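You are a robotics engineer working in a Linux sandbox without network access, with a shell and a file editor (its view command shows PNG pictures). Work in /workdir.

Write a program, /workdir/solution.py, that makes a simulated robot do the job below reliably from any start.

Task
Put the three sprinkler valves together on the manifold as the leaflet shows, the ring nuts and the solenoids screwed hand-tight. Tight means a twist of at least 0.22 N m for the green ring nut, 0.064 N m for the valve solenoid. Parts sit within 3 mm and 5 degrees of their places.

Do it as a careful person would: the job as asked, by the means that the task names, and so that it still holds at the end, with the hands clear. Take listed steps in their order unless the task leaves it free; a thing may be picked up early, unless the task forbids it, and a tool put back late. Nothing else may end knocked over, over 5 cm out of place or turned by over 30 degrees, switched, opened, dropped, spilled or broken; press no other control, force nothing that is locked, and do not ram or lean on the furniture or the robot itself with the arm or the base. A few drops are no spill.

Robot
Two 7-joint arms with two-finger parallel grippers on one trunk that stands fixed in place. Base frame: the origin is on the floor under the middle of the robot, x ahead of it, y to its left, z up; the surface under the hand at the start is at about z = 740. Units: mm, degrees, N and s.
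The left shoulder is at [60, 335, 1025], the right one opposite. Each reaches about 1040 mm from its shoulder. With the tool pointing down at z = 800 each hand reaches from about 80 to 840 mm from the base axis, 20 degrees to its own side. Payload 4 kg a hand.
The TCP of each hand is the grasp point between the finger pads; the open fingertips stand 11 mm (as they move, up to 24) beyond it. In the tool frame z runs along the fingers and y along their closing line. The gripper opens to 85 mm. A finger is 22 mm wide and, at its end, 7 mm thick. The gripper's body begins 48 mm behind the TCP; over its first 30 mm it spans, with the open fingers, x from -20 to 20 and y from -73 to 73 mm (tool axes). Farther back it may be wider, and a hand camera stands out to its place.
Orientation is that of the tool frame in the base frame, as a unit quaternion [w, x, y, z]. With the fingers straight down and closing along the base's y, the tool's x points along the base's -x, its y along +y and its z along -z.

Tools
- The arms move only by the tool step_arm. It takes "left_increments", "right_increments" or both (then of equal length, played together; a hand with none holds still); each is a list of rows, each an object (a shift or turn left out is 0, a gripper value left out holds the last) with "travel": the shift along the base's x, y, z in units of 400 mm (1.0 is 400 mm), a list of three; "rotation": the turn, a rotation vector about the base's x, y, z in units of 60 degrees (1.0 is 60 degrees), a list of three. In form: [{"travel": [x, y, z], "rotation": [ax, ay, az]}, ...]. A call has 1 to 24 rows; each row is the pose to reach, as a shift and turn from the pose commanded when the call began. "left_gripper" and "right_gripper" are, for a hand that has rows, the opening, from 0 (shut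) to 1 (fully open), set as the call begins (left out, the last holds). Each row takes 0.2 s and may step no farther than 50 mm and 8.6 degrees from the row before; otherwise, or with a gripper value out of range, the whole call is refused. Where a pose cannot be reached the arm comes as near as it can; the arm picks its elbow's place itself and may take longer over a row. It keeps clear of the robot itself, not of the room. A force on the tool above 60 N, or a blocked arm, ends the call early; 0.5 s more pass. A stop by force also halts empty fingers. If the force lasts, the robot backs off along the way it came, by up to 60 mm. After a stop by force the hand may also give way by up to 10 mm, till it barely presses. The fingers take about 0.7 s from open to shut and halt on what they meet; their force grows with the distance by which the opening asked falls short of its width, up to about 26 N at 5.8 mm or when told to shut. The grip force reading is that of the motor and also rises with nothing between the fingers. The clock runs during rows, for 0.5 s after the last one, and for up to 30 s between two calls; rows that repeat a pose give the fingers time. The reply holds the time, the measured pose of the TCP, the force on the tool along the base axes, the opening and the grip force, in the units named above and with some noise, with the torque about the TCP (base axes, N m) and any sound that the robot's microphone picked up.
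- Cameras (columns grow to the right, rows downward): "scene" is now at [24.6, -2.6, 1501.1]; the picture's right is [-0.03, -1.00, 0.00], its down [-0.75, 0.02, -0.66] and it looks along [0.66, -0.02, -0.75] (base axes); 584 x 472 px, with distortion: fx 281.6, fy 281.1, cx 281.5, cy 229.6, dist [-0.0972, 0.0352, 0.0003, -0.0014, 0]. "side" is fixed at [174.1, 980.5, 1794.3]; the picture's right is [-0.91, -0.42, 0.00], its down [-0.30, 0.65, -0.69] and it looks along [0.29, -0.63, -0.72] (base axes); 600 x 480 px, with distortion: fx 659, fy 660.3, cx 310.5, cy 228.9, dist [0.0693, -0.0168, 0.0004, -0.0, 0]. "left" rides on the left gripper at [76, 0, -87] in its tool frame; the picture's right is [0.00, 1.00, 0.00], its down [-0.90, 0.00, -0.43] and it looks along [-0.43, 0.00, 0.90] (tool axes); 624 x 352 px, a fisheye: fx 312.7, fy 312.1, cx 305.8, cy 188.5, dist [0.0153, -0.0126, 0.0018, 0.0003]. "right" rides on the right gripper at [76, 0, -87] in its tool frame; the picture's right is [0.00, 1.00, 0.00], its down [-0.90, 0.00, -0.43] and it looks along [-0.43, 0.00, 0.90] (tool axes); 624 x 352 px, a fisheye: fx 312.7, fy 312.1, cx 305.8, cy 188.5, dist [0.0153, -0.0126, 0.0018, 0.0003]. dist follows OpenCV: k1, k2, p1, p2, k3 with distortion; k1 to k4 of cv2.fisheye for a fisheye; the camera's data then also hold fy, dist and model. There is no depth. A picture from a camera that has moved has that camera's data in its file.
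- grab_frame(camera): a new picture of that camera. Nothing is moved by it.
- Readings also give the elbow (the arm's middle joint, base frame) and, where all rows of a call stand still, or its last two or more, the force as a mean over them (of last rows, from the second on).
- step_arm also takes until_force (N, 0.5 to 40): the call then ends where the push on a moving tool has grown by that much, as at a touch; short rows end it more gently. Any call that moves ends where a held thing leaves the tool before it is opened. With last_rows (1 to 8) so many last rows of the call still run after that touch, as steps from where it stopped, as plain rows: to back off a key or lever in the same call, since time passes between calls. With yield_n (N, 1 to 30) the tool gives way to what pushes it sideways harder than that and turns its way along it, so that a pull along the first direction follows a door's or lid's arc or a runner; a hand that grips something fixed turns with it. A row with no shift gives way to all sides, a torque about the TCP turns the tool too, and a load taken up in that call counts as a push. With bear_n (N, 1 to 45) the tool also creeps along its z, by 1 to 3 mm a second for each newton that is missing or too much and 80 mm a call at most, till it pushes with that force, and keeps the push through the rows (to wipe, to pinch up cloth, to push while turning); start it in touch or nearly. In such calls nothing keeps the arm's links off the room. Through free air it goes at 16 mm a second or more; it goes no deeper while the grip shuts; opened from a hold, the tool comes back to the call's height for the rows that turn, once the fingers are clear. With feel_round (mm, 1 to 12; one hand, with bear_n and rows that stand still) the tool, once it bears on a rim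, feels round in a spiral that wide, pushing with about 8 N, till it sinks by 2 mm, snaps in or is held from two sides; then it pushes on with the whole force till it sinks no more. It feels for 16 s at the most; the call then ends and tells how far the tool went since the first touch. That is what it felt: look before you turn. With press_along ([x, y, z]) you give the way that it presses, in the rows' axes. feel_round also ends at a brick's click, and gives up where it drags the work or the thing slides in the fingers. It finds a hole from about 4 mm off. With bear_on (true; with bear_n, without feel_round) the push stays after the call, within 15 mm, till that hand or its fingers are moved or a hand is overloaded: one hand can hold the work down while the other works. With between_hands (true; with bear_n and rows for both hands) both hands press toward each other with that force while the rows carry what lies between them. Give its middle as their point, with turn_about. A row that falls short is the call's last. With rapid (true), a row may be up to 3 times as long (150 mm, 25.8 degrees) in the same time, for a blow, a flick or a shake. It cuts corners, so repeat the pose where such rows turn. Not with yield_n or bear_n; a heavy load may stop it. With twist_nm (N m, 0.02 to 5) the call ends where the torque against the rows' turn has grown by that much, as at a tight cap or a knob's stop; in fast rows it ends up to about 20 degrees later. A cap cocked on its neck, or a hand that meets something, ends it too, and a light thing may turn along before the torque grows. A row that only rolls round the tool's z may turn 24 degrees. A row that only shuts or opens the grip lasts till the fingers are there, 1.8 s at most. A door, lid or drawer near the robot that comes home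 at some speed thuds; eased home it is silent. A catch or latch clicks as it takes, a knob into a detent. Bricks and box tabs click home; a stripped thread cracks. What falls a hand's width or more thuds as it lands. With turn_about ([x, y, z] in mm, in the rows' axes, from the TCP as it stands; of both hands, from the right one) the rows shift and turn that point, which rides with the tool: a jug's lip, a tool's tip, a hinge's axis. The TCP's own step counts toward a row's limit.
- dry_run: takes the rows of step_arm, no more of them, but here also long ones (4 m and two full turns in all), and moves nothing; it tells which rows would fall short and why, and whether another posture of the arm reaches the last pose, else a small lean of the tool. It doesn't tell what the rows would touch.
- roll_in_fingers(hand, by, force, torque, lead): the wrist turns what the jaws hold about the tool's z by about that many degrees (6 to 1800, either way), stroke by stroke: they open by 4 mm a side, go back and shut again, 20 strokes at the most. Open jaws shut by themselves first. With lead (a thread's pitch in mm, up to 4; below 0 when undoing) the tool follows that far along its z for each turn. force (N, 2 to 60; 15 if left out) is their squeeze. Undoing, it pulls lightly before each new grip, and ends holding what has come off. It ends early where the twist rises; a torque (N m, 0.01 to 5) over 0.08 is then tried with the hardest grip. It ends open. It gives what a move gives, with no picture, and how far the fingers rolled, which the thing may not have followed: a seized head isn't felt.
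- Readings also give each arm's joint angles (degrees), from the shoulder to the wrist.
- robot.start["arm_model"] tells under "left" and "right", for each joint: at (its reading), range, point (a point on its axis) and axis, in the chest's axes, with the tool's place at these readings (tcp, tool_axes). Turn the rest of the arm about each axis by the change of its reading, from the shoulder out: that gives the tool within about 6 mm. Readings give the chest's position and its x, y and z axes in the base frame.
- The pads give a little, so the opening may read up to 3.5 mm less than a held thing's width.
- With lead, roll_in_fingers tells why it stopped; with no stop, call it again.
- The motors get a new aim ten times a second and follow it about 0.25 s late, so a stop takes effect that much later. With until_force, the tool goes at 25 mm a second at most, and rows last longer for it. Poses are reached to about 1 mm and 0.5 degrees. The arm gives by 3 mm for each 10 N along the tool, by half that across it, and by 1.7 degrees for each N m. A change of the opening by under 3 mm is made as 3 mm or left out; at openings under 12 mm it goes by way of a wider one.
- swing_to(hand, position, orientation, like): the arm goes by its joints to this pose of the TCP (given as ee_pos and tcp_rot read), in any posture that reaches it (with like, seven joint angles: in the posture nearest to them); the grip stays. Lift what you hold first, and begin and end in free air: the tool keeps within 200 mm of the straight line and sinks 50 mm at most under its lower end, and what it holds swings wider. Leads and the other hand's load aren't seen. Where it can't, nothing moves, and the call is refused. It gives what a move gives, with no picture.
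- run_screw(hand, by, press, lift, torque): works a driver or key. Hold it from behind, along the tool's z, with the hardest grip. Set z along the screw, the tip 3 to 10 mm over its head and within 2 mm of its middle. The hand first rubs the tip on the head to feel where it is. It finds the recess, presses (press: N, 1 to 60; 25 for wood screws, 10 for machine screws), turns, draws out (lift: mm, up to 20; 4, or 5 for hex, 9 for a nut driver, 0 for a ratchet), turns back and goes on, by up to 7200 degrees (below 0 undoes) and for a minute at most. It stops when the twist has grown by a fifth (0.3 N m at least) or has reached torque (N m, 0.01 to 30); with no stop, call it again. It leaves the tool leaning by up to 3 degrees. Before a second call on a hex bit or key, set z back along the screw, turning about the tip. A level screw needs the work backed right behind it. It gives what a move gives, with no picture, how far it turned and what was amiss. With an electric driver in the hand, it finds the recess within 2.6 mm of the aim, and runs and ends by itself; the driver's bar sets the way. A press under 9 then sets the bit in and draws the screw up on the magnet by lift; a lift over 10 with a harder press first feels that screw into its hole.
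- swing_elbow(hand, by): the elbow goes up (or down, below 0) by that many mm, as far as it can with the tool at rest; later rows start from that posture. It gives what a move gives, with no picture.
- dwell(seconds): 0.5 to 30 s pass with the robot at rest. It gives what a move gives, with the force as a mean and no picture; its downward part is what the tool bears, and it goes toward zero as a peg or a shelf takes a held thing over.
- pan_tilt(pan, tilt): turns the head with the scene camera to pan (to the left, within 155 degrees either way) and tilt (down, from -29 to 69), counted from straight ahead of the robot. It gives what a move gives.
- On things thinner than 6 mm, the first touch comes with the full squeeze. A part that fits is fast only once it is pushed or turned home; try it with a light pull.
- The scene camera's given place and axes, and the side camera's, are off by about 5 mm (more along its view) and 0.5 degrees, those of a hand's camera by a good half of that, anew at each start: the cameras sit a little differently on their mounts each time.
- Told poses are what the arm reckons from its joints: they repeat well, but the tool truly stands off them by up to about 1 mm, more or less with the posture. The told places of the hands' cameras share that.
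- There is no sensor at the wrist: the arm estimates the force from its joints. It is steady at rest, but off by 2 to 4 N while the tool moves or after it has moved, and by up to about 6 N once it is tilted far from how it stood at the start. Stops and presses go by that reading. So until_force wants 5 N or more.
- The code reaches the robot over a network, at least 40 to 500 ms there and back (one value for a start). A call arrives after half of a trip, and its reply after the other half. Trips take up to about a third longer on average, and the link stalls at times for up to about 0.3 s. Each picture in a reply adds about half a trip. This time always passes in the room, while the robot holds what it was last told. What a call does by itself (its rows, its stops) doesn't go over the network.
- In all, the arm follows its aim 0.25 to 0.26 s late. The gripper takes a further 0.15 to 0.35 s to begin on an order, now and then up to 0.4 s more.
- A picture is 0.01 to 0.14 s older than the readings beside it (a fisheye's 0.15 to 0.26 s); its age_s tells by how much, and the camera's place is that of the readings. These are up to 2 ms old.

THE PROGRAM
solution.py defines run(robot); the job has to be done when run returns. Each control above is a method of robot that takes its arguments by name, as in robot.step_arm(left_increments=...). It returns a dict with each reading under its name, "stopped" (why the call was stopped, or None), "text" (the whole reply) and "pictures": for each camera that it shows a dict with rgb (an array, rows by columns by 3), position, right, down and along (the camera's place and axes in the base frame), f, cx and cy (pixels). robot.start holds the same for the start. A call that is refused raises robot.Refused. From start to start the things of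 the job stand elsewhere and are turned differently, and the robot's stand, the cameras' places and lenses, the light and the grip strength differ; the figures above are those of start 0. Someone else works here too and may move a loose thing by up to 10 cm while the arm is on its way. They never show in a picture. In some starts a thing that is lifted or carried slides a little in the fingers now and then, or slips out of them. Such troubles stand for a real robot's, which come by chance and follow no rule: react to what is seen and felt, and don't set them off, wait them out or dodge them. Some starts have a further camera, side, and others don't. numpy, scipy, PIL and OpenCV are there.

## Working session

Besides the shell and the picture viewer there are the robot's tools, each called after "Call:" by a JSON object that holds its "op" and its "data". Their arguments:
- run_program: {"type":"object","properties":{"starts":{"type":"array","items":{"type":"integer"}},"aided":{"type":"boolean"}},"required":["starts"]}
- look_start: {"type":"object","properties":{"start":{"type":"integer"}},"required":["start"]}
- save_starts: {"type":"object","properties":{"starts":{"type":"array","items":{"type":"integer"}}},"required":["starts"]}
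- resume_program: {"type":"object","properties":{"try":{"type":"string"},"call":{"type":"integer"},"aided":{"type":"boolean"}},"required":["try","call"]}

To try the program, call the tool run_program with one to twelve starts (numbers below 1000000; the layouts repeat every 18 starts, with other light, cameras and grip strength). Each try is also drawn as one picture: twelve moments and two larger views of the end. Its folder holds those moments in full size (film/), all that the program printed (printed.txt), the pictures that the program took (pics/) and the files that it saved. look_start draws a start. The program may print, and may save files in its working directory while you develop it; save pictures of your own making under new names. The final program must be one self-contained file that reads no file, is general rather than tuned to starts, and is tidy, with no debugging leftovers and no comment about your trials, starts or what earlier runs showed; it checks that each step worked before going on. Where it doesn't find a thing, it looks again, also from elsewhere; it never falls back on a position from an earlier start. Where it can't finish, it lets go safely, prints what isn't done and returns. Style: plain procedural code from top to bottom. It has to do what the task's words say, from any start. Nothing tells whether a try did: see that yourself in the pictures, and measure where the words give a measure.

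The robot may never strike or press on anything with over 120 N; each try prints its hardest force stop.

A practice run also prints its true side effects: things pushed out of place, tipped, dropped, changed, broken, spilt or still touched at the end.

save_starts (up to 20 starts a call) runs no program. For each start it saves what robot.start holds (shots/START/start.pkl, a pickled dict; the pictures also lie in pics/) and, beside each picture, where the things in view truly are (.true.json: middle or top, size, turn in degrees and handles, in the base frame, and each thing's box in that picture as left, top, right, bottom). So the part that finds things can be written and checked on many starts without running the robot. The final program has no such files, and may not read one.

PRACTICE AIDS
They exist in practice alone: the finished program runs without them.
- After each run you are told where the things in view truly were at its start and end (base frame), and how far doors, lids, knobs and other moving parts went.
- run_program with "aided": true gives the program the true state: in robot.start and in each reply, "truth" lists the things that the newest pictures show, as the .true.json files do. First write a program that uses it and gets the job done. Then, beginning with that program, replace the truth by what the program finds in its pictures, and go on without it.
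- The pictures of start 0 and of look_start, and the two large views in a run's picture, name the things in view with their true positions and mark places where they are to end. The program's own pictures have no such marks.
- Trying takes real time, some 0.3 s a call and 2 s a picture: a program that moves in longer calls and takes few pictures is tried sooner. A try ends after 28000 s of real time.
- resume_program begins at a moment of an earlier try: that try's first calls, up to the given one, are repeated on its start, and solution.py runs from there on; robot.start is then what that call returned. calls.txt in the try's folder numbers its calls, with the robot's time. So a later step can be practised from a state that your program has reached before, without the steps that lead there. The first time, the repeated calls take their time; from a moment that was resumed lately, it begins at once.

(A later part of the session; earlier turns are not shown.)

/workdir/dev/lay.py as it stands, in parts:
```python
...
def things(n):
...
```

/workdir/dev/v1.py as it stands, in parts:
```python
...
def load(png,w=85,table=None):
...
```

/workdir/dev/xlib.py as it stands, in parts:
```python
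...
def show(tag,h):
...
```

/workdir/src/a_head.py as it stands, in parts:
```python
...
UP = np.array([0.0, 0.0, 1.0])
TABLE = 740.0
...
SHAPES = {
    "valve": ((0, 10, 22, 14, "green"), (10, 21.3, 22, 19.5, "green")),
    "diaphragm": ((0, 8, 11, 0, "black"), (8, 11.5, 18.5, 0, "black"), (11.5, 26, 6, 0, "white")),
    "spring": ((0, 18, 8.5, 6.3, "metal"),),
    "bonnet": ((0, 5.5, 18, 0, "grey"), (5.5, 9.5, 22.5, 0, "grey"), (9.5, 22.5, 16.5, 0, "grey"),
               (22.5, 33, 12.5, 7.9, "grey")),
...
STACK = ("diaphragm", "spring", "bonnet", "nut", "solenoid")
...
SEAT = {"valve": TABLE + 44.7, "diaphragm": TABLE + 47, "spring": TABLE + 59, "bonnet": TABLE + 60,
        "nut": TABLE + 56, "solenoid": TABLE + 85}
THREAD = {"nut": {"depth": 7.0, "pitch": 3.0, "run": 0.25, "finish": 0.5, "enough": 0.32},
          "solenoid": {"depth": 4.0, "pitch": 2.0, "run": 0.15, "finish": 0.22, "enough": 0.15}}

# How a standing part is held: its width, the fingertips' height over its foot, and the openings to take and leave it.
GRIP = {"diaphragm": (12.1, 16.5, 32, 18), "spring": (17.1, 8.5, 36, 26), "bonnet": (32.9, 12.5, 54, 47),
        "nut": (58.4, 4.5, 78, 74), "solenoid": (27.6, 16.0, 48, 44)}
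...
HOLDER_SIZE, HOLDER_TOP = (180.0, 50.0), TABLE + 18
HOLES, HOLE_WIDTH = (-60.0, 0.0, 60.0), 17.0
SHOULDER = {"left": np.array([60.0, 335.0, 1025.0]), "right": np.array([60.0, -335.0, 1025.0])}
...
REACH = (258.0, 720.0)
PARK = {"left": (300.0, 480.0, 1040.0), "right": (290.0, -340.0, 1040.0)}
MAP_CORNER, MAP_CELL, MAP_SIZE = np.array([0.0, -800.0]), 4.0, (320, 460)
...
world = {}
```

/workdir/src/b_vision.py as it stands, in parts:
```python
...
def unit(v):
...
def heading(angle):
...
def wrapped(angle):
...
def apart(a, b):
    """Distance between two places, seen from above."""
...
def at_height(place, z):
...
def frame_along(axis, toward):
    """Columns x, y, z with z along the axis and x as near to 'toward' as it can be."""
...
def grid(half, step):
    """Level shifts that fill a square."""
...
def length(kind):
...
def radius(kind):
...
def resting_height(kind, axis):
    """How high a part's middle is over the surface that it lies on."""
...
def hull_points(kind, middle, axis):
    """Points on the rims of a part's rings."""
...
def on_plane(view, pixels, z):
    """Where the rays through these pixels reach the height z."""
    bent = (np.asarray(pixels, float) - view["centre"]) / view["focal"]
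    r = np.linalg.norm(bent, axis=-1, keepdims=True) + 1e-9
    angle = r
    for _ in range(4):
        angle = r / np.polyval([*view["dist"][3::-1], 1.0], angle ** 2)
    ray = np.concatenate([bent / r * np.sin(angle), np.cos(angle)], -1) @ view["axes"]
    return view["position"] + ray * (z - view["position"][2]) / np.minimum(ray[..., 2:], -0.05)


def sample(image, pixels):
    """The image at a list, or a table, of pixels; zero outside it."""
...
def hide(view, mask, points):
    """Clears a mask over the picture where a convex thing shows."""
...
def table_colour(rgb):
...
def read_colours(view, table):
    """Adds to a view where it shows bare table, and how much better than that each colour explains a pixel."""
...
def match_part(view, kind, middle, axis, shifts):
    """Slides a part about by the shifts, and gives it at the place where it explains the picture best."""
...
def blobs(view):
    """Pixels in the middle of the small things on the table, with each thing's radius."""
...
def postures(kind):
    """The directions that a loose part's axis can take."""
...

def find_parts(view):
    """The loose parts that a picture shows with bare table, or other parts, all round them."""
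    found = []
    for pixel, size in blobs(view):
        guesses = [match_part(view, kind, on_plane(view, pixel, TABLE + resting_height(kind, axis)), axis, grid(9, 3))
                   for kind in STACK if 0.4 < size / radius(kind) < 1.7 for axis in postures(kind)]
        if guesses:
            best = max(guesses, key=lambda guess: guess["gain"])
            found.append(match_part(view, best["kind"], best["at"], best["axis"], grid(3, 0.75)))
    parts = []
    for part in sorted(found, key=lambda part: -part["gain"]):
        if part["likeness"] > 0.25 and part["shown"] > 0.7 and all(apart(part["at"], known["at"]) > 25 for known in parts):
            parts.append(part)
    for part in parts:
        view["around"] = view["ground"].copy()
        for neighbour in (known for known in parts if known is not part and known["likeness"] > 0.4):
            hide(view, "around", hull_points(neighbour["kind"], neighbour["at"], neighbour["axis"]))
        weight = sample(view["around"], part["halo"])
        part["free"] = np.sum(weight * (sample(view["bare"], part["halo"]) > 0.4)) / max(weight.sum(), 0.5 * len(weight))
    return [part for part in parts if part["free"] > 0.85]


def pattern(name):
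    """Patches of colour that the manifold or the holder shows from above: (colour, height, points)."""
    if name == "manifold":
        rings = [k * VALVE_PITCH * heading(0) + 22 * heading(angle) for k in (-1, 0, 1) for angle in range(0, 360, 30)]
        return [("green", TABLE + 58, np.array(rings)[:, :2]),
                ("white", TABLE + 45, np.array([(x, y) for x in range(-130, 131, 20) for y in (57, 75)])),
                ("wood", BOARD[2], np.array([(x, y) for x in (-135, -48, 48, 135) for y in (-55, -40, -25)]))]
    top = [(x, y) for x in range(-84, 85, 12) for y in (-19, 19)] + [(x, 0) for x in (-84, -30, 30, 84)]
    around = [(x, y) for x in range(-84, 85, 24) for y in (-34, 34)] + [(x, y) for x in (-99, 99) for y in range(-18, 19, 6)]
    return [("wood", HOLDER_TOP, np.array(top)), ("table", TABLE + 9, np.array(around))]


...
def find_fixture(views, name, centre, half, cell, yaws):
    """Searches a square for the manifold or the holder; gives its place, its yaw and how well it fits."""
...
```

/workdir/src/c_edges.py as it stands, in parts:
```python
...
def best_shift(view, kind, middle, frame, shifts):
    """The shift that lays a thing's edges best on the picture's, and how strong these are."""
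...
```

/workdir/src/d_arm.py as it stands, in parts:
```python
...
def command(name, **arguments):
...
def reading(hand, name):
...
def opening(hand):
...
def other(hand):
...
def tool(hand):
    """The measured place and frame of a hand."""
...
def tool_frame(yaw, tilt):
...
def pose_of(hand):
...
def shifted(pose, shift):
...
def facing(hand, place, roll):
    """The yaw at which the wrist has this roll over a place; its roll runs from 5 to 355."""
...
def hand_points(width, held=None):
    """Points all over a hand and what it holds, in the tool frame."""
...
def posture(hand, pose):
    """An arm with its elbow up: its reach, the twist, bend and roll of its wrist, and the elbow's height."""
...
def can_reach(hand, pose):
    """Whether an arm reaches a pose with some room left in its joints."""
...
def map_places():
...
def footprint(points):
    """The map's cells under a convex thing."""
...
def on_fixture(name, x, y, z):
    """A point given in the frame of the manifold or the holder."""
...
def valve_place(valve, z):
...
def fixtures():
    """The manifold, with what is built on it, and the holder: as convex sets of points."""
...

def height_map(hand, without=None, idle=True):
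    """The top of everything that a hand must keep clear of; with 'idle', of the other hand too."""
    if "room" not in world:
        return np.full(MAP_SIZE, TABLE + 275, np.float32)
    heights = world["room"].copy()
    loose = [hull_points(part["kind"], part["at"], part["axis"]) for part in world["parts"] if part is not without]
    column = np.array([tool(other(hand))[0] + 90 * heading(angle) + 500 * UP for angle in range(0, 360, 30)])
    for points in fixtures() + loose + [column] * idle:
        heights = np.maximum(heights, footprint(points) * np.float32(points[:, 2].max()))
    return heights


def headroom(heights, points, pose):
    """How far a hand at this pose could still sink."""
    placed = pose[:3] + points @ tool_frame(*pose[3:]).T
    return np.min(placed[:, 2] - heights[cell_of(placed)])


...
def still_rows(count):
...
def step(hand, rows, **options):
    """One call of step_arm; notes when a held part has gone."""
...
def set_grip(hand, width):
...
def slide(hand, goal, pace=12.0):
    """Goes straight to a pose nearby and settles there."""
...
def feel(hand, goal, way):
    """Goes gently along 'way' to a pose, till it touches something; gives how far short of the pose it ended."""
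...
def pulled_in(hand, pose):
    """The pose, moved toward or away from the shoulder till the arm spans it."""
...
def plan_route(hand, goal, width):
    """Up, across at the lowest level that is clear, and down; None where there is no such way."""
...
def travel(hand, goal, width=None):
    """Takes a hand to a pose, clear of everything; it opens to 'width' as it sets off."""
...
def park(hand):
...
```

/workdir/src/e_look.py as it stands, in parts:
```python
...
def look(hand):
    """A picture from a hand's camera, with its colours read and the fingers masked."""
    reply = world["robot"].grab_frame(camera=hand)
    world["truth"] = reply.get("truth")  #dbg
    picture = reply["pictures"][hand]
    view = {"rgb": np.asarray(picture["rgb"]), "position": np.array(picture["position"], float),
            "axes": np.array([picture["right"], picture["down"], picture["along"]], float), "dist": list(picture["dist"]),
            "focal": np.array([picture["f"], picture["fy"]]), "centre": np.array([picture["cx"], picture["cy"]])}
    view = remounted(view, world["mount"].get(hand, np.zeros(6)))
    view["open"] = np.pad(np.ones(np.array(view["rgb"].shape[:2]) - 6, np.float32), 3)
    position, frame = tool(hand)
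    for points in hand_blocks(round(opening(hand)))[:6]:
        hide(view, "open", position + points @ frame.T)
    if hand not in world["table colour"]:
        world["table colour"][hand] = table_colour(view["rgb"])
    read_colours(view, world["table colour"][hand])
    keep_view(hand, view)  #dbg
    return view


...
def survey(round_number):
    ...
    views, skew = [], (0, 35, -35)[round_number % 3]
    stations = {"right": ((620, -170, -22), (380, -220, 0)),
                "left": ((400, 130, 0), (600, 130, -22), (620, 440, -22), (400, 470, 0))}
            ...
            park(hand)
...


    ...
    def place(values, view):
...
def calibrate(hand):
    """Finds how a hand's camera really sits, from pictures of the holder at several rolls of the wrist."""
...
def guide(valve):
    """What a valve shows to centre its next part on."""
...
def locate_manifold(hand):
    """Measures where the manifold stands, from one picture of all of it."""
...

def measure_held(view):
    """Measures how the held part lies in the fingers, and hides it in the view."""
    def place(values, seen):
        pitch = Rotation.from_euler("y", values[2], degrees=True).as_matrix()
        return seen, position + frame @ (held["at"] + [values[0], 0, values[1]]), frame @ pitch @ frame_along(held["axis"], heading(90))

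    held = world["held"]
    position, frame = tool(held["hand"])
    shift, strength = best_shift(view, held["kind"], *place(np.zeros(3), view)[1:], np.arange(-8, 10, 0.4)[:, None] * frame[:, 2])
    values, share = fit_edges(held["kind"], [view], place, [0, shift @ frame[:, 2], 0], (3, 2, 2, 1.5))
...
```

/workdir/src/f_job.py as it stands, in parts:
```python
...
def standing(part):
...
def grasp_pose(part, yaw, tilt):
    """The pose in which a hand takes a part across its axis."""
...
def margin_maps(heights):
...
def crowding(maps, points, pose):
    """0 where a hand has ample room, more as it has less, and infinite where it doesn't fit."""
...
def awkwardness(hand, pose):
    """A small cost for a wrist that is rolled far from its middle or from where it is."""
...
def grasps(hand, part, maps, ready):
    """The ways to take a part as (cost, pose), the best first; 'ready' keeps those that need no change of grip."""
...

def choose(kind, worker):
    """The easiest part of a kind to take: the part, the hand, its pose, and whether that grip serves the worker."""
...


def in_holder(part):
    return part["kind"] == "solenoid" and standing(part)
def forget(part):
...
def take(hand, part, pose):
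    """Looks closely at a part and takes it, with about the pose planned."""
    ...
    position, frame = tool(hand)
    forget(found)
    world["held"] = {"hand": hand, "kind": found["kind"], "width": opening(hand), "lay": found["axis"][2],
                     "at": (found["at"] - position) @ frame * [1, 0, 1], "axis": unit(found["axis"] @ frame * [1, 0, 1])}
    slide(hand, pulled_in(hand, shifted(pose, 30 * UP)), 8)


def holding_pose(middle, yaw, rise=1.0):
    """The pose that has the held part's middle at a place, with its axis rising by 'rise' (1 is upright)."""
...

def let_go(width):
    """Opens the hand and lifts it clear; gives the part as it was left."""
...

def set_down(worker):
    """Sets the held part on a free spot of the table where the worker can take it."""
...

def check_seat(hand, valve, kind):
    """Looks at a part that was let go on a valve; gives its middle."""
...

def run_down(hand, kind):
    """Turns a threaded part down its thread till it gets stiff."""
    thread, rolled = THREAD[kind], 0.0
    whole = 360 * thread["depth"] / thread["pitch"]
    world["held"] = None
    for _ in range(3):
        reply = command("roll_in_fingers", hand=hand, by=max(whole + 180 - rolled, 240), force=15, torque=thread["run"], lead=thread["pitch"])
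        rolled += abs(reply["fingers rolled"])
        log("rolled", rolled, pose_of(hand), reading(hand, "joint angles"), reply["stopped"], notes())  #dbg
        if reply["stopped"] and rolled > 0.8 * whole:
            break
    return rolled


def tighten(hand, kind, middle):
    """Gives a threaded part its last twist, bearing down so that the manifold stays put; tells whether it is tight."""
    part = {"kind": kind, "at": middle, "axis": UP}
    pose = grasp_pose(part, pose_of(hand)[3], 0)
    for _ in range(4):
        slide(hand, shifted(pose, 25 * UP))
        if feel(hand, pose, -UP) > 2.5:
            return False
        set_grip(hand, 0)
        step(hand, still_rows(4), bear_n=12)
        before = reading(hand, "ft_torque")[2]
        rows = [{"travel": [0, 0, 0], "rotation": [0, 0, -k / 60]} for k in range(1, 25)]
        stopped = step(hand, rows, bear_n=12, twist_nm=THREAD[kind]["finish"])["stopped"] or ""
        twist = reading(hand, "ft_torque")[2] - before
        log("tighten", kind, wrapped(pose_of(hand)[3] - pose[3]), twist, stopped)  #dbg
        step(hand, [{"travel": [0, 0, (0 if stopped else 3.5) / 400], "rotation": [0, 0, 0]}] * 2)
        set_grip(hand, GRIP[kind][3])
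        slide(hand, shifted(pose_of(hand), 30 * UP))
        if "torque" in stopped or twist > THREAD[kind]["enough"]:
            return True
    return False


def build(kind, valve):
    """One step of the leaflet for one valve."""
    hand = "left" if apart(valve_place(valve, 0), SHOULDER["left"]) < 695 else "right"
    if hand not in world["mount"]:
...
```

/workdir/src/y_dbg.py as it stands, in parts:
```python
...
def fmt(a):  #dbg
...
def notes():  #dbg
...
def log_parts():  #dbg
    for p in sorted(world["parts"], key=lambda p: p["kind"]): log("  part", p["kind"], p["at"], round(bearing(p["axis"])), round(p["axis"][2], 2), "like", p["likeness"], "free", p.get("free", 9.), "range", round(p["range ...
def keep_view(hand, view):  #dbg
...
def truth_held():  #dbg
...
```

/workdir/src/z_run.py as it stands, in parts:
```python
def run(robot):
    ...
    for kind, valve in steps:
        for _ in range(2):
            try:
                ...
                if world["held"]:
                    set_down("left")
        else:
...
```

```bash
cd /workdir; cat > /tmp/t1.py <<'EOF'
exec(open('/workdir/dev/off.py').read())
import lay
W=pickle.load(open(sorted(glob.glob('runs/016_start1/world_*.pkl'))[0],'rb')); world.update(W)
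hand='left'
height = HOLDER_TOP - 8 + 23.5
maps=margin_maps(height_map(hand))
print(world['held'])
for hole in HOLES:
    part = {"kind": "solenoid", "at": on_fixture("holder", hole, 0, height), "axis": UP}
    print(hole, part['at'], len(grasps(hand,part,maps,True)), np.round(posture(hand,grasp_pose(part,180,0))))
    for yaw in range(0,360,20):
        pose=holding_pose(part['at'],yaw)
        if can_reach(hand,pose): print('   ',yaw,np.round(posture(hand,pose)),crowding(maps,hand_points(44),pose))
EOF
python3 /tmp/t1.py; python3 dev/lay.py | cut -c1-250
```

```text
{'hand': 'left', 'kind': 'solenoid', 'width': 27.2, 'lay': np.float64(0.0), 'at': array([-3.8, -0. , 17.6]), 'axis': array([ 0.9,  0. , -0.4])}
-60.0 [316.1 139.2 773.5] 20 [ 331.    0.   21.  217. 1391.]
0.0 [315.8 199.2 773.5] 0 [ 299.    0.   18.  208. 1398.]
    200 [ 262.   80.   56.   31. 1191.] 0
60.0 [315.5 259.2 773.5] 0 [ 277.    0.   15.  197. 1403.]
0 15 V L [627, 574, 532] R [591, 642, 703] H [] notL [('dia', 722, 1021), ('bon', 713, 559), ('nut', 718, 451), ('nut', 761, 353), ('nut', 843, 578)]
1 15 V L [407, 427, 466] R [749, 671, 598] H [] notL [('bon', 738, 720), ('sol', 216, 645)]
2 15 V L [569, 523, 491] R [567, 631, 702] H [] notL [('bon', 722, 647), ('nut', 718, 352), ('nut', 739, 529), ('nut', 850, 646)]
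3 15 V L [413, 431, 467] R [708, 625, 545] H [] notL [('bon', 710, 263), ('sol', 161, 658), ('nut', 766, 506)]
4 15 V L [464, 491, 534] R [737, 665, 599] H [] notL [('dia', 707, 1081), ('nut', 711, 411)]
5 15 V L [355, 365, 398] R [767, 684, 605] H [] notL [('spr', 178, 770), ('sol', 241, 543)]
6 15 V L [570, 568, 582] R [724, 804, 887] H [] notL []
7 15 V L [356, 387, 437] R [673, 591, 513] H [] notL [('dia', 242, 743), ('bon', 709, 389), ('dia', 172, 666)]
8 15 V L [547, 587, 639] R [748, 692, 646] H [] notL [('dia', 774, 908), ('bon', 847, 604), ('nut', 868, 777), ('sol', 720, 862), ('nut', 763, 820), ('nut', 790, 450), ('sol', 733, 567)]
9 15 V L [541, 588, 645] R [668, 610, 561] H [] notL [('bon', 756, 240), ('bon', 778, 590), ('nut', 725, 330), ('sol', 230, 639), ('nut', 781, 417)]
10 15 V L [447, 480, 528] R [689, 615, 548] H [] notL [('bon', 798, 525), ('nut', 850, 728)]
11 15 V L [584, 617, 663] R [755, 695, 643] H [] notL [('dia', 811, 1070), ('bon', 717, 547), ('spr', 721, 867), ('bon', 852, 723), ('nut', 808, 435), ('nut', 805, 537), ('sol', 797, 760)]
12 15 V L [507, 523, 555] R [807, 736, 670] H [] notL [('dia', 803, 1097), ('bon', 709, 686), ('dia', 724, 796), ('bon', 773, 629)]
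13 15 V L [457, 475, 510] R [777, 702, 633] H [] notL [('bon', 770, 607)]
14 15 V L [627, 642, 670] R [767, 694, 628] H [] notL [('bon', 855, 681), ('spr', 731, 1042), ('bon', 775, 613), ('nut', 720, 499)]
15 15 V L [396, 396, 419] R [721, 631, 542] H [] notL [('dia', 242, 838), ('spr', 201, 744), ('bon', 775, 620), ('spr', 216, 648), ('sol', 198, 587)]
16 15 V L [407, 427, 466] R [749, 671, 598] H [] notL [('spr', 205, 687)]
17 15 V L [528, 477, 441] R [722, 768, 822] H [] notL [('spr', 234, 743)]
```

```bash
cd /workdir; ls shots | tr '\n' ' '; ls shots/0 shots/0/pics; cat > dev/holders.py <<'EOF'
exec(open('/workdir/dev/off.py').read())
_p=project
def project(view,points):
    if view.get('model')=='fisheye': return _p(view,points)
    q=(points-view['position'])@view['axes'].T; x,y=q[...,0]/q[...,2],q[...,1]/q[...,2]; r2=np.minimum(x*x+y*y,4); k1,k2,p1,p2,k3=view['dist']
    s=1+k1*r2+k2*r2**2
    return np.stack([x*s,y*s],-1)*view['focal']+view['centre']
out={}
for n in range(18):
    S=pickle.load(open(f'shots/{n}/start.pkl','rb')); p=S['pictures']['scene']
    v={"rgb":np.asarray(p['rgb']),"position":np.array(p['position'],float),"axes":np.array([p['right'],p['down'],p['along']],float),'dist':list(p['dist']),'focal':np.array([p['f'],p['fy']]),'centre':np.array([p['cx'],p['cy']])}
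    v['open']=np.ones(v['rgb'].shape[:2],np.float32); read_colours(v,table_colour(v['rgb']))
    h=find_fixture([v],'holder',(550,100),480,4,range(0,180,5)); m=find_fixture([v],'manifold',(550,100),480,4,range(0,360,5))
    out[n]=(h,m); print(n,fmt(h),fmt(m),'L',[int(apart(h['at']+k*heading(h['yaw']),SHOULDER['left'])) for k in HOLES],'R',[int(apart(h['at']+k*heading(h['yaw']),SHOULDER['right'])) for k in HOLES])
pickle.dump(out,open('dev/holders.pkl','wb'))
EOF
python3 dev/holders.py
```

```text
0 1 10 1000 1001 1002 1003 11 12 13 14 15 16 17 18 19 2 20 21 22 23 24 25 3 4 5 54321 54322 6 7 777777 777778 8 9 999998 999999 shots/0:
pics
start.pkl

shots/0/pics:
000_left.json
000_left.png
000_left.true.json
000_right.json
000_right.png
000_right.true.json
000_scene.json
000_scene.png
000_scene.true.json
000_side.json
000_side.png
000_side.true.json
0 {at: [362. 100.   0.], yaw: 90, fit: 0.89} {at: [550.  60.   0.], yaw: 95, fit: 0.82} L [422, 382, 349] R [481, 529, 579]
1 {at: [314. 204.   0.], yaw: 90, fit: 0.84} {at: [458. 204.   0.], yaw: 270, fit: 0.89} L [317, 285, 263] R [542, 595, 650]
2 {at: [358.  40.   0.], yaw: 95, fit: 0.88} {at: [522.  92.   0.], yaw: 85, fit: 0.82} L [466, 419, 375] R [437, 478, 524]
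3 {at: [262. 104.   0.], yaw: 90, fit: 0.90} {at: [446. 156.   0.], yaw: 260, fit: 0.93} L [354, 306, 264] R [429, 483, 538]
4 {at: [370. 152.   0.], yaw: 90, fit: 0.87} {at: [514. 148.   0.], yaw: 270, fit: 0.89} L [393, 359, 333] R [527, 577, 628]
5 {at: [310. 196.   0.], yaw: 95, fit: 0.88} {at: [422. 252.   0.], yaw: 270, fit: 0.92} L [323, 286, 257] R [535, 586, 639]
6 {at: [398. 316.   0.], yaw: 85, fit: 0.82} {at: [618. 256.   0.], yaw: 80, fit: 0.72} L [341, 338, 345] R [678, 733, 789]
7 {at: [274. 160.   0.], yaw: 90, fit: 0.85} {at: [402. 156.   0.], yaw: 265, fit: 0.90} L [317, 276, 242] R [484, 539, 594]
8 {at: [470. 100.   0.], yaw: 90, fit: 0.87} {at: [598. 100.   0.], yaw: 275, fit: 0.93} L [505, 472, 445] R [555, 597, 642]
9 {at: [318.  52.   0.], yaw: 90, fit: 0.88} {at: [554.  24.   0.], yaw: 270, fit: 0.89} L [429, 382, 341] R [416, 465, 516]
10 {at: [362. 100.   0.], yaw: 90, fit: 0.87} {at: [478. 108.   0.], yaw: 265, fit: 0.90} L [422, 382, 349] R [481, 529, 579]
11 {at: [474. 100.   0.], yaw: 90, fit: 0.85} {at: [626.  76.   0.], yaw: 270, fit: 0.89} L [508, 476, 449] R [558, 600, 645]
12 {at: [422. 204.   0.], yaw: 90, fit: 0.84} {at: [570. 200.   0.], yaw: 270, fit: 0.91} L [409, 384, 368] R [600, 649, 699]
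13 {at: [362. 204.   0.], yaw: 90, fit: 0.87} {at: [510. 200.   0.], yaw: 270, fit: 0.85} L [357, 329, 310] R [566, 617, 670]
14 {at: [478. 108.   0.], yaw: 95, fit: 0.85} {at: [638.  64.   0.], yaw: 255, fit: 0.94} L [511, 475, 445] R [570, 609, 650]
15 {at: [278. 136.   0.], yaw: 90, fit: 0.87} {at: [422. 180.   0.], yaw: 255, fit: 0.94} L [338, 295, 258] R [465, 519, 574]
16 {at: [322. 204.   0.], yaw: 90, fit: 0.88} {at: [466. 200.   0.], yaw: 270, fit: 0.91} L [324, 292, 271] R [545, 599, 653]
17 {at: [318. 200.   0.], yaw: 90, fit: 0.89} {at: [530. 268.   0.], yaw: 110, fit: 0.88} L [323, 291, 268] R [540, 593, 648]
```

```bash
cd /workdir; stat -c '%y %n' runs/016_start*/{view001.pkl,log.txt}; nproc; python3 - <<'EOF'
import json
print(json.load(open('/workdir/shots/1/pics/000_scene.true.json'))['things'][0])
EOF
cat dev/mont.py | head -20
```

```text
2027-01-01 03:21:08.559151809 +0000 runs/016_start1/view001.pkl
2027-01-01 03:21:09.419245101 +0000 runs/016_start3/view001.pkl
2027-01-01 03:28:11.327515003 +0000 runs/016_start1/log.txt
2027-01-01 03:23:32.746082361 +0000 runs/016_start3/log.txt
2
{'name': 'sprinkler manifold', 'centre': [480.0, 200.0, 773.0], 'size': [300.0, 160.0, 66.0], 'yaw': -90.0, 'tilt': 0, 'foot_top_z': [740.0, 806.0], 'box': [216, 155, 327, 226]}
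import sys, cv2, numpy as np
def mont(files, cols, out, scale=1.0, labels=None):
    ims=[cv2.imread(f) if isinstance(f,str) else f for f in files]
    ims=[cv2.resize(i,None,fx=scale,fy=scale,interpolation=cv2.INTER_AREA if scale<1 else cv2.INTER_CUBIC) for i in ims]
    h=max(i.shape[0] for i in ims); w=max(i.shape[1] for i in ims)
    rows=(len(ims)+cols-1)//cols
    M=np.zeros((rows*h,cols*w,3),np.uint8)
    for k,i in enumerate(ims):
        r,c=divmod(k,cols); M[r*h:r*h+i.shape[0],c*w:c*w+i.shape[1]]=i
        if labels: cv2.putText(M,str(labels[k]),(c*w+3,r*h+14),0,0.5,(0,255,255),1)
    cv2.imwrite(out,M)
if __name__=='__main__':
    out=sys.argv[1]; cols=int(sys.argv[2]); sc=float(sys.argv[3]); fs=sys.argv[4:]
    mont(fs,cols,out,sc,[f.split('/')[-1][:-4] for f in fs])
```

View /workdir/runs/016_start1/film.png

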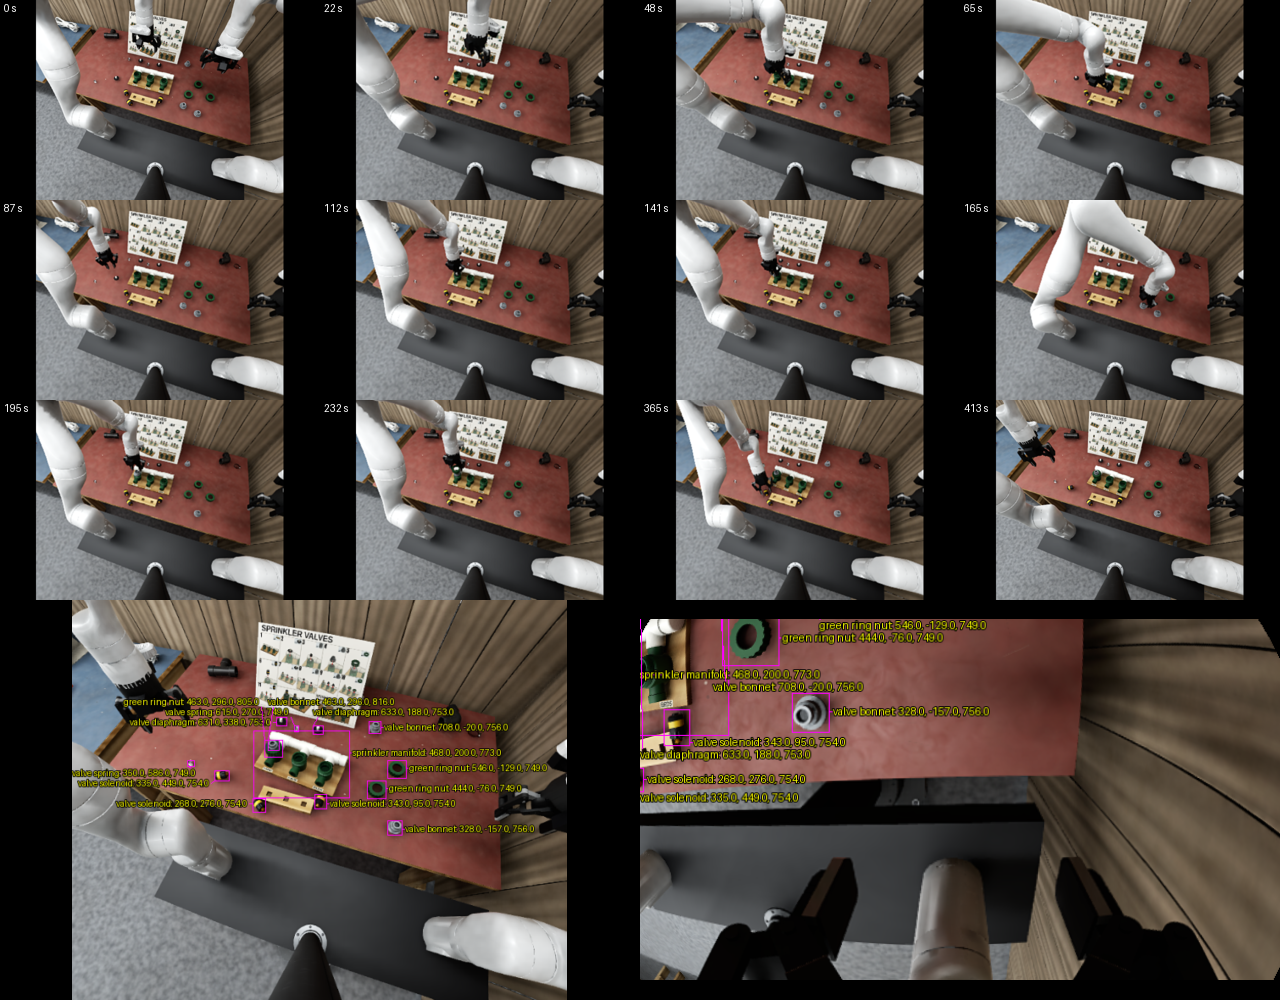

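```bash
cd /workdir; python3 - <<'EOF'
import re
def sub(f,old,new,count=1):
    s=open(f).read(); assert old in s,(f,old); open(f,'w').write(s.replace(old,new) if count==0 else s.replace(old,new,count))
def cut(f,a,b,new):
    s=open(f).read(); i=s.index(a); j=s.index(b,i) if b else len(s); open(f,'w').write(s[:i]+new+s[j:])
A,B,C,D,E,F,Y,Z=['src/'+n+'.py' for n in 'a_head b_vision c_edges d_arm e_look f_job y_dbg z_run'.split()]
sub(A,'PARK = {"left": (300.0, 480.0, 1040.0), "right": (290.0, -340.0, 1040.0)}','PARK = {"left": (350.0, 570.0, 1040.0), "right": (620.0, -370.0, 1040.0)}')
cut(A,'THREAD = {','\n# How a standing','''THREAD = {"nut": {"depth": 7.0, "pitch": 3.0, "twist": 0.35}, "solenoid": {"depth": 4.0, "pitch": 2.0, "twist": 0.16}}
''')
cut(B,'def find_parts(view)','def pattern(name)','''def stands_free(view, part, neighbours):
    """The share of bare table round a part, leaving out where its neighbours show."""
    view["around"] = view["ground"].copy()
    for neighbour in (known for known in neighbours if known is not part):
        hide(view, "around", hull_points(neighbour["kind"], neighbour["at"], neighbour["axis"]))
    weight = sample(view["around"], part["halo"])
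    return np.sum(weight * (sample(view["bare"], part["halo"]) > 0.4)) / max(weight.sum(), 0.5 * len(weight))


def find_parts(view):
    """The loose parts that a picture shows with bare table, or other parts, all round them."""
    found, parts = [], []
    for pixel, size in blobs(view):
        guesses = [match_part(view, kind, on_plane(view, pixel, TABLE + resting_height(kind, axis)), axis, grid(9, 3))
                   for kind in STACK if 0.4 < size / radius(kind) < 1.7 for axis in postures(kind)]
        if guesses:
            best = max(guesses, key=lambda guess: guess["gain"])
            found.append(match_part(view, best["kind"], best["at"], best["axis"], grid(3, 0.75)))
    for part in sorted(found, key=lambda part: -part["gain"]):
        if part["likeness"] > 0.25 and part["shown"] > 0.7 and all(apart(part["at"], known["at"]) > 25 for known in parts):
            parts.append(part)
    neighbours = [part for part in parts if part["likeness"] > 0.4 and stands_free(view, part, []) > 0.75]
    return [part for part in parts if stands_free(view, part, neighbours) > 0.85]


''')
sub(Y,'"free", p.get("free", 9.), ','')
cut(D,'def height_map(','def headroom','''def height_map(hand, without=None):
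    """The top of everything that a hand must keep clear of, the other hand at its rest included."""
    if "room" not in world:
        return np.full(MAP_SIZE, TABLE + 275, np.float32)
    heights = world["room"].copy()
    loose = [hull_points(part["kind"], part["at"], part["axis"]) for part in world["parts"] if part is not without]
    column = np.array([PARK[other(hand)] + 90 * heading(angle) + 500 * UP for angle in range(0, 360, 30)])
    for points in fixtures() + loose + [column]:
        heights = np.maximum(heights, footprint(points) * np.float32(points[:, 2].max()))
    return heights


''')
sub(E,'''    stations = {"right": ((620, -170, -22), (380, -220, 0)),''','''    park("left") if round_number else None
    stations = {"right": ((380, -220, 0), (620, -170, -22)),''')
sub(E,'''    park("left") if round_number else None
''','''    if "room" in world:
        park("left")
''')
cut(E,'def measure_held(view)',None,'''def measure_held(view):
    """Measures how the held part lies in the fingers, and hides it in the view."""
    held = world["held"]
    position, frame = tool(held["hand"])
    middle, axis = position + frame @ held["at"], frame @ held["axis"]
    shift, strength = best_shift(view, held["kind"], middle, frame_along(axis, frame[:, 1]), np.arange(-8, 10, 0.4)[:, None] * frame[:, 2])
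    log("held", held["kind"], "shift", shift @ frame[:, 2], strength, truth_held())  #dbg
    hide(view, "open", hull_points(held["kind"], middle, axis))
''')
cut(F,'def choose(kind, worker)','def in_holder','''def gripped(part, position, frame):
    """How a part lies in a hand that shuts on it from this place."""
    return {"kind": part["kind"], "at": (part["at"] - position) @ frame * [1, 0, 1],
            "axis": unit(part["axis"] @ frame * [1, 0, 1]), "rise": part["axis"][2]}


def holding_pose(held, middle, yaw, rise=1.0):
    """The pose that has a held part's middle at a place, with its axis rising by 'rise' (1 is upright)."""
    upright = np.degrees(np.arctan2(-held["axis"][0], -held["axis"][2]))
    tilt = min((wrapped(upright + side * np.degrees(np.arccos(rise))) for side in (-1, 1)), key=abs)
    return np.array([*(middle - tool_frame(yaw, tilt) @ held["at"]), yaw, tilt])


def hole_place(hole):
    """The middle of a solenoid that stands in a hole of the holder."""
    return on_fixture("holder", hole, 0, HOLDER_TOP - SHAPES["solenoid"][0][1] + length("solenoid") / 2)


def holder_ways(hand, held, maps):
    """The ways to stand a solenoid in a free hole that the worker can reach, as (cost, hole, yaw), the best first."""
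    ways = []
    for hole in HOLES:
        part = {"kind": "solenoid", "at": hole_place(hole), "axis": UP}
        if all(apart(known["at"], part["at"]) > 25 for known in world["parts"]) and grasps(world["worker"], part, maps, True):
            for yaw in range(0, 360, 10):
                pose = holding_pose(held, part["at"], yaw)
                if can_reach(hand, pose) and can_reach(hand, shifted(pose, 35 * UP)):
                    strain = posture(hand, pose)[1] / 90 + abs(posture(hand, pose)[2] - 60) / 30
                    ways.append((crowding(maps, hand_points(GRIP["solenoid"][3]), pose) + strain, hole, yaw))
    return [way for way in sorted(ways) if np.isfinite(way[0])]


def useful_grasps(hand, part, maps):
    """The ways to take a part that bring it on: to its valve, or from the table into the holder."""
    ways = grasps(hand, part, maps, True)
    if standing(part):
        return ways if hand == world["worker"] else []
    return [(cost + then[0], pose) for cost, pose in ways
            for then in holder_ways(hand, gripped(part, pose[:3], tool_frame(*pose[3:])), maps)[:1]]


def choose(kind):
    """The easiest part of a kind to take: the part, the hand, its pose, and whether that grip brings it on."""
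    choices = []
    for part in (part for part in world["parts"] if part["kind"] == kind):
        for hand in SHOULDER:
            maps = margin_maps(height_map(hand, part))
            extra = 20 * max(0.0, 0.45 - part["likeness"]) - 20 * in_holder(part) + (hand != world["worker"])
            choices += [(cost + extra, part, hand, pose, True) for cost, pose in useful_grasps(hand, part, maps)]
            choices += [(cost + extra + 12, part, hand, pose, False) for cost, pose in grasps(hand, part, maps, False)]
    return min(choices, key=lambda choice: choice[0])[1:] if choices else None


''')
cut(F,'    position, frame = tool(hand)\n    forget(found)','def let_go','''    forget(found)
    world["held"] = {**gripped(found, *tool(hand)), "hand": hand, "width": opening(hand)}
    slide(hand, pulled_in(hand, shifted(pose, 30 * UP)), 8)


''')
cut(F,'def set_down(worker)','def check_seat','''def set_down():
    """Sets the held part on a free spot of the table from which it can be brought on."""
    held = world["held"]
    hand, kind = held["hand"], held["kind"]
    maps, points = {side: margin_maps(height_map(side)) for side in SHOULDER}, hand_points(GRIP[kind][2])
    room = cv2.distanceTransform((world["top"] & (height_map(hand) <= TABLE)).astype(np.uint8), cv2.DIST_L2, 5)[::4, ::4] * MAP_CELL
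    spots = map_places()[::4, ::4]
    cost = np.linalg.norm(spots - tool(hand)[0], axis=-1) - 5 * np.minimum(room, 90)
    free = room > radius(kind) + 22
    axis = held["rise"] * UP + np.sqrt(1 - held["rise"] ** 2) * heading(0)
    for spot in spots[free][np.argsort(cost[free])]:
        middle = spot + resting_height(kind, axis) * UP
        poses = [holding_pose(held, middle, yaw, held["rise"]) for yaw in range(0, 360, 30)]
        for pose in sorted((pose for pose in poses if can_reach(hand, pose)), key=lambda pose: awkwardness(hand, pose)):
            part = {"kind": kind, "at": middle, "axis": tool_frame(*pose[3:]) @ held["axis"]}
            if crowding(maps[hand], points, pose) == 0 and any(
                    cost < (1.5 if standing(part) else 4) for side in SHOULDER for cost, _ in useful_grasps(side, part, maps[side])):
                travel(hand, pulled_in(hand, shifted(pose, 20 * UP)))
                feel(hand, shifted(pose, -4 * UP), -UP)
                world["parts"].append({**let_go(GRIP[kind][2]), **part})
                return
    raise RuntimeError(f"no free spot for the {kind}")


def lower_into(middle, yaw, entry):
    """Lowers the held part upright to a place from 'entry' above it; tells whether it came to rest there."""
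    hand, pose = world["held"]["hand"], holding_pose(world["held"], middle, yaw)
    slide(hand, shifted(pose, (entry + 13) * UP))
    slide(hand, shifted(pose, (entry + 4) * UP), 3)
    short = feel(hand, shifted(pose, -4 * UP), -UP) - 4
    log("lowered", middle, "short", short, "lateral", (tool(hand)[0] - pose[:3])[:2])  #dbg
    if abs(short) > 2.2:
        slide(hand, shifted(pose, (entry + 13) * UP), 6)
    return abs(short) <= 2.2


def nudges():
    """Where to aim beside a measured hole, go by go."""
    return [np.zeros(3)] * 2 + [1.1 * heading(angle) for angle in (0, 180, 90, 270)]


def stand_in_holder():
    """Stands the held solenoid in the holder, so that it can be taken from above."""
    held = world["held"]
    hand = held["hand"]
    for _, hole, yaw in holder_ways(hand, held, margin_maps(height_map(hand))):
        if plan_route(hand, holding_pose(held, hole_place(hole) + 35 * UP, yaw), 0):
            break
    else:
        raise RuntimeError("no way to stand the solenoid in the holder")
    log("holder way", hand, hole, yaw, posture(hand, holding_pose(held, hole_place(hole), yaw)))  #dbg
    for nudge in nudges():
        travel(hand, holding_pose(held, hole_place(hole) + 35 * UP, yaw))
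        view = look(hand)
        measure_held(view)
        measure_holder([view])
        if lower_into(hole_place(hole) + 1.5 * nudge, yaw, SHAPES["solenoid"][0][1]):
            world["parts"].append({**let_go(GRIP["solenoid"][2]), "at": hole_place(hole), "axis": UP})
            return
    raise RuntimeError("the solenoid does not go into the holder")


def make_ready(hand):
    """Gets the other hand out of the way, and this one's camera measured."""
    park(other(hand))
    if hand not in world["mount"]:
        calibrate(hand)


def fetch(kind):
    """Gets a part of this kind upright into the worker's hand."""
    for _ in range(5):
        choice = choose(kind)
        if choice is None:
            world["surveys"] += 1
            survey(world["surveys"])
            choice = choose(kind)
        if choice is None:
            raise RuntimeError(f"no {kind} within reach")
        part, hand, pose, useful = choice
        log("CHOICE", kind, part["at"], hand, pose, useful)  #dbg
        make_ready(hand)
        take(hand, part, pose)
        if not useful:
            set_down()
        elif standing(part):
            return
        else:
            stand_in_holder()
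    raise RuntimeError(f"the {kind} could not be brought to hand")


# ---------------------------------------------------------------- building

def put_on(valve):
    """Sets the held part on its valve, by sight and then by touch."""
    held = world["held"]
    hand, kind = held["hand"], held["kind"]
    height = SEAT[kind] + length(kind) / 2 + (THREAD[kind]["depth"] if kind in THREAD else 0)
    top = max(SEAT[below] + length(below) for below in ("valve",) + STACK[:world["built"][valve]])
    entry = top - height + length(kind) / 2
    for nudge in nudges():
        maps, points, ways = margin_maps(height_map(hand)), hand_points(opening(hand), held), []
        for yaw in range(0, 360, 15):
            pose = holding_pose(held, valve_place(valve, height + entry + 22) + 40 * heading(yaw), yaw)
            if can_reach(hand, pose) and can_reach(hand, holding_pose(held, valve_place(valve, height), yaw)):
                ways.append((crowding(maps, points, pose) + awkwardness(hand, pose), yaw, pose))
        if not ways or not np.isfinite(min(ways)[0]):
            raise RuntimeError("no way to the valve")
        _, yaw, pose = min(ways)
        travel(hand, pose)
        view = look(hand)
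        measure_held(view)
        middle = measure_on_valve(view, valve, guide(valve), 10)
        if middle is None:
            locate_manifold(hand)
            continue
        world["manifold"]["at"] = world["manifold"]["at"] + middle - valve_place(valve, middle[2])
        if lower_into(at_height(middle, height) + nudge, yaw, entry):
            return
    raise RuntimeError(f"the {kind} does not go into its place")


''')
cut(F,'def run_down',None,'''def run_down(hand, kind):
    """Turns a threaded part most of the way down its thread, and lets go of it."""
    thread = THREAD[kind]
    world["held"] = None
    reply = command("roll_in_fingers", hand=hand, by=360 * thread["depth"] / thread["pitch"] - 120, force=15,
                    torque=0.15, lead=thread["pitch"])
    log("rolled", pose_of(hand), reading(hand, "joint angles"), reply["stopped"], notes())  #dbg
    slide(hand, shifted(pose_of(hand), 30 * UP))


def twist(hand, kind, pace):
    """Turns what the hand grips clockwise, bearing down so that the manifold stays put; tells whether it met a stop."""
    rows = [{"travel": [0, 0, 0], "rotation": [0, 0, -k * pace / 60]} for k in range(1, 25)]
    before = pose_of(hand)[3]  #dbg
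    stopped = step(hand, rows, bear_n=12, twist_nm=THREAD[kind]["twist"])["stopped"] or ""
    log("twist", kind, wrapped(before - pose_of(hand)[3]), "z", pose_of(hand)[2], reading(hand, "ft_torque"), stopped[:60])  #dbg
    return "torque" in stopped


def tighten(hand, kind, middle):
    """Turns a threaded part home; tells whether it has resisted two twists in a row."""
    part = {"kind": kind, "at": middle, "axis": UP}
    pose, stops = grasp_pose(part, facing(hand, middle, 310), 0), 0
    for _ in range(3):
        travel(hand, shifted(pose, 25 * UP), GRIP[kind][3])
        if feel(hand, pose, -UP) > 2.5:
            return False
        set_grip(hand, 0)
        step(hand, still_rows(4), bear_n=12)
        while stops < 2 and posture(hand, pose_of(hand))[3] > 70:
            stops = stops + 1 if twist(hand, kind, 0.6 if stops else 1.8) else 0
        step(hand, [{"travel": [0, 0, (0 if stops else 3.5) / 400], "rotation": [0, 0, 0]}] * 2)
        set_grip(hand, GRIP[kind][3])
        slide(hand, shifted(pose_of(hand), 30 * UP))
        if stops == 2:
            return True
    return False


def build(kind, valve):
    """One step of the leaflet for one valve."""
    hand = world["worker"] = "left" if apart(valve_place(valve, 0), SHOULDER["left"]) < 695 else "right"
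    if hand not in world["mount"]:
        make_ready(hand)
        locate_manifold(hand)
    fetch(kind)
    put_on(valve)
    if kind in THREAD:
        run_down(hand, kind)
    else:
        let_go(GRIP[kind][3])
    world["built"][valve] += 1
    middle = check_seat(hand, valve, kind)
    if kind in THREAD:
        log("TIGHT", tighten(hand, kind, valve_place(valve, SEAT[kind] + length(kind) / 2)))
        locate_manifold(hand)
''')
sub(Z,'set_down("left")','set_down()'); sub(Z,'range(2)','range(4)')
EOF
cat > dev/fake.py <<'EOF'
# kinematic stand-in for the robot: checks the planning on all layouts
exec(open('/workdir/dev/off.py').read())
import lay, traceback
VERB=len(sys.argv)>2
H=pickle.load(open('/workdir/dev/holders.pkl','rb'))
class Fake:
    def __init__(s,start):
        s.r={k:v for k,v in start.items() if k!='pictures'}; s.start=s.r; s.roll={}; s.rows=0
        world['reply']=s.r
        for h in SHOULDER: s.roll[h]=posture(h,pose_of(h))[3]; s.upd(h)
    def upd(s,h):
        p=posture(h,pose_of(h)); s.roll[h]+=wrapped(p[3]-s.roll[h])
        s.r[h+'_joint angles']=[0]*6+[(s.roll[h]-180)*(-1 if h=='left' else 1)]; s.r[h+'_elbow']=[0,0,p[4]]
        if not (3<s.roll[h]<357 and p[0]>250 and p[0]<725 and p[2]<120): s.bad=(h,np.round(pose_of(h)),np.round(p),round(s.roll[h]))
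    def dry_run(s,**k): return {'text':'ok'}
    def swing_elbow(s,**k): return s.r
    def step_arm(s,**k):
        h='left' if 'left_increments' in k else 'right'; p,f=tool(h); s.bad=None; rows=k[h+'_increments']; assert 0<len(rows)<=24
        lt,lr=np.zeros(3),Rotation.identity()
        for row in rows:
            t=400*np.array(row['travel']); R=Rotation.from_rotvec(60*np.array(row['rotation']),degrees=True)
            assert np.linalg.norm(t-lt)<=50 and np.degrees((R*lr.inv()).magnitude())<=8.6,('row too long',np.linalg.norm(t-lt),np.degrees((R*lr.inv()).magnitude()))
            lt,lr=t,R
            s.r[h+'_ee_pos']=p+t; s.r[h+'_tcp_rot']=np.roll(Rotation.from_matrix(R.as_matrix()@f).as_quat(),1); s.upd(h)
        if s.bad: print('   LIMIT',s.bad)
        s.r['clock']+=0.2*len(rows)+0.7; s.r['stopped']=None; s.r['text']=''
        if h+'_gripper' in k: s.r[h+'_grip_width']=max(85*k[h+'_gripper'],GRIP[s.kind][0] if k[h+'_gripper']==0 else 0)
        if 'until_force' in k and world['held']: s.r[h+'_ee_pos']=s.r[h+'_ee_pos']+4*UP
        if 'twist_nm' in k: s.r['stopped']='torque'
        return s.r
    def roll_in_fingers(s,hand,**k):
        p=pose_of(hand); s.r[hand+'_tcp_rot']=np.roll(Rotation.from_matrix(tool_frame(facing(hand,p,30),0)).as_quat(),1); s.roll[hand]=30; s.upd(hand); s.r[hand+'_grip_width']+=8; s.r['clock']+=50; return s.r
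def log(*a):
    if VERB and a[0]!='step' or a[0] in('TROUBLE',): print(*[fmt(x) for x in a])
    if a[0]=='CHOICE': fk.kind=a[1]; stat.append(a[1][:3]+a[3][0].upper()+('' if a[5] else '*'))
def keep_world(n): pass
def look(h): return {}
def note_parts(v): return []
def measure_held(v): pass
def measure_holder(v,e=None): return np.zeros(6)
def find_fixture(views,name,*a): return dict(world[name],fit=1)
def find_again(v,part): return part
def measure_on_valve(v,valve,kind,w): return valve_place(valve,SEAT[kind]+length(kind)/2)
def note_table(views,covered):
    x0=min(world['holder']['at'][0]-50,min(p['at'][0] for p in world['parts'])-25); P=map_places(); m=world['manifold']['at']
    world['top']=(P[...,0]>x0)&(P[...,0]<x0+720)&(P[...,1]>-450)&(P[...,1]<950); room=np.full(MAP_SIZE,TABLE,np.float32)
    lx=max(p['at'][0] for p in world['parts'] if abs(p['at'][1]-m[1])<200)+40; lx=max(lx,m[0]+150)
    L=(P[...,0]>lx)&(abs(P[...,1]-m[1])<190); room[L]=(TABLE+np.minimum(275,15+2.2*(P[...,0]-lx)))[L]
    room[(P[...,0]>x0+736)|(P[...,1]<-510)]=2000; world['room']=room
_survey=survey
def survey(k):
    if 'manifold' not in world:
        world['holder'],world['manifold']=[dict(d) for d in H[N]]
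        for t in lay.things(N):
            kind=t['name'].split()[-1]
            if kind in STACK: world['parts'].append({'kind':kind,'at':np.array(t['centre']),'axis':heading(t['yaw']+rng.choice([90,-90])) if kind=='solenoid' else UP,'likeness':1,'range':400})
    _survey(k)
for N in eval(sys.argv[1]):
    rng=np.random.default_rng(N); stat=[]; t0=time.time()
    fk=Fake(pickle.load(open(f'/workdir/shots/{N%18}/start.pkl','rb'))); N%=18
    try: run(fk)
    except Exception: traceback.print_exc(limit=-3)
    print(N,'sim',round(fk.r['clock']),'cpu',round(time.time()-t0),' '.join(stat),flush=True)
EOF
(timeout 550 python3 dev/fake.py 'range(0,9)' > /tmp/f1.txt 2>&1 &  timeout 550 python3 dev/fake.py 'range(9,18)' > /tmp/f2.txt 2>&1; wait); cat /tmp/f1.txt /tmp/f2.txt | grep -v '^trouble' | cut -c1-200 | head -90
```

```text
built [5, 5, 5]
0 sim 1721 cpu 71 diaL sprL bonL nutR* nutL solL* solR solL diaL diaL* diaL sprL sprR* sprL bonL bonR* bonL nutR* nutL nutR* nutL solL* solR solL solL* solR solL
Traceback (most recent call last):
  File "sol", line 1333, in run
  File "sol", line 1273, in build
  File "sol", line 1175, in fetch
RuntimeError: no solenoid within reach

During handling of the above exception, another exception occurred:

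Traceback (most recent call last):
  File "/workdir/dev/fake.py", line 61, in <module>
    try: run(fk)
         ~~~^^^^
  File "sol", line 1337, in run
KeyError: 'nview'
TROUBLE no solenoid within reach
1 sim 339 cpu 4 diaL sprL bonL nutL
Traceback (most recent call last):
  File "sol", line 1333, in run
  File "sol", line 1273, in build
  File "sol", line 1175, in fetch
RuntimeError: no solenoid within reach

During handling of the above exception, another exception occurred:

Traceback (most recent call last):
  File "/workdir/dev/fake.py", line 61, in <module>
    try: run(fk)
         ~~~^^^^
  File "sol", line 1337, in run
KeyError: 'nview'
TROUBLE no solenoid within reach
2 sim 1401 cpu 46 diaL sprL bonL nutR* nutL solL solL diaL diaR* diaL sprL sprL bonL bonL* bonL nutR* nutL nutR* nutL solR solL
Traceback (most recent call last):
  File "sol", line 1161, in make_ready
  File "sol", line 760, in park
  File "sol", line 744, in travel
RuntimeError: no clear way for the right hand

During handling of the above exception, another exception occurred:

Traceback (most recent call last):
  File "/workdir/dev/fake.py", line 61, in <module>
    try: run(fk)
         ~~~^^^^
  File "sol", line 1337, in run
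KeyError: 'nview'
TROUBLE no clear way for the right hand
3 sim 378 cpu 4 diaL sprL bonL nutL solR solL
Traceback (most recent call last):
  File "sol", line 1273, in build
  File "sol", line 1185, in fetch
  File "sol", line 1146, in stand_in_holder
RuntimeError: no way to stand the solenoid in the holder

During handling of the above exception, another exception occurred:

Traceback (most recent call last):
  File "/workdir/dev/fake.py", line 61, in <module>
    try: run(fk)
         ~~~^^^^
  File "sol", line 1337, in run
KeyError: 'nview'
TROUBLE no way to stand the solenoid in the holder
4 sim 313 cpu 4 diaL sprL bonL nutL solL
built [5, 5, 5]
9 sim 1486 cpu 44 diaL sprL bonL nutL solR solL diaL diaL sprL sprL bonR* bonL bonL* bonL nutR* nutL nutL* nutL solR solL solR solL
built [5, 5, 5]
10 sim 1534 cpu 192 diaL sprL bonL nutL solR solL diaR* diaL diaL* diaL sprL sprL bonL bonR* bonL nutL nutR* nutL solR solL solL* solR solL
built [5, 5, 5]
11 sim 1590 cpu 55 diaL sprL bonL nutL solL solL diaL diaL* diaL sprL* sprL sprL* sprL bonR* bonL bonR* bonL nutR* nutL nutR* nutL solL solL solR* solL solL
Traceback (most recent call last):
  File "sol", line 1333, in run
  File "sol", line 1273, in build
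  File "sol", line 1175, in fetch
RuntimeError: no diaphragm within reach

During handling of the above exception, another exception occurred:

Traceback (most recent call last):
  File "/workdir/dev/fake.py", line 61, in <module>
    try: run(fk)
         ~~~^^^^
  File "sol", line 1337, in run
KeyError: 'nview'
TROUBLE no diaphragm within reach
12 sim 602 cpu 6 diaL sprL bonL nutL solR solL diaL* diaL
Traceback (most recent call last):
  File "sol", line 1333, in run
```

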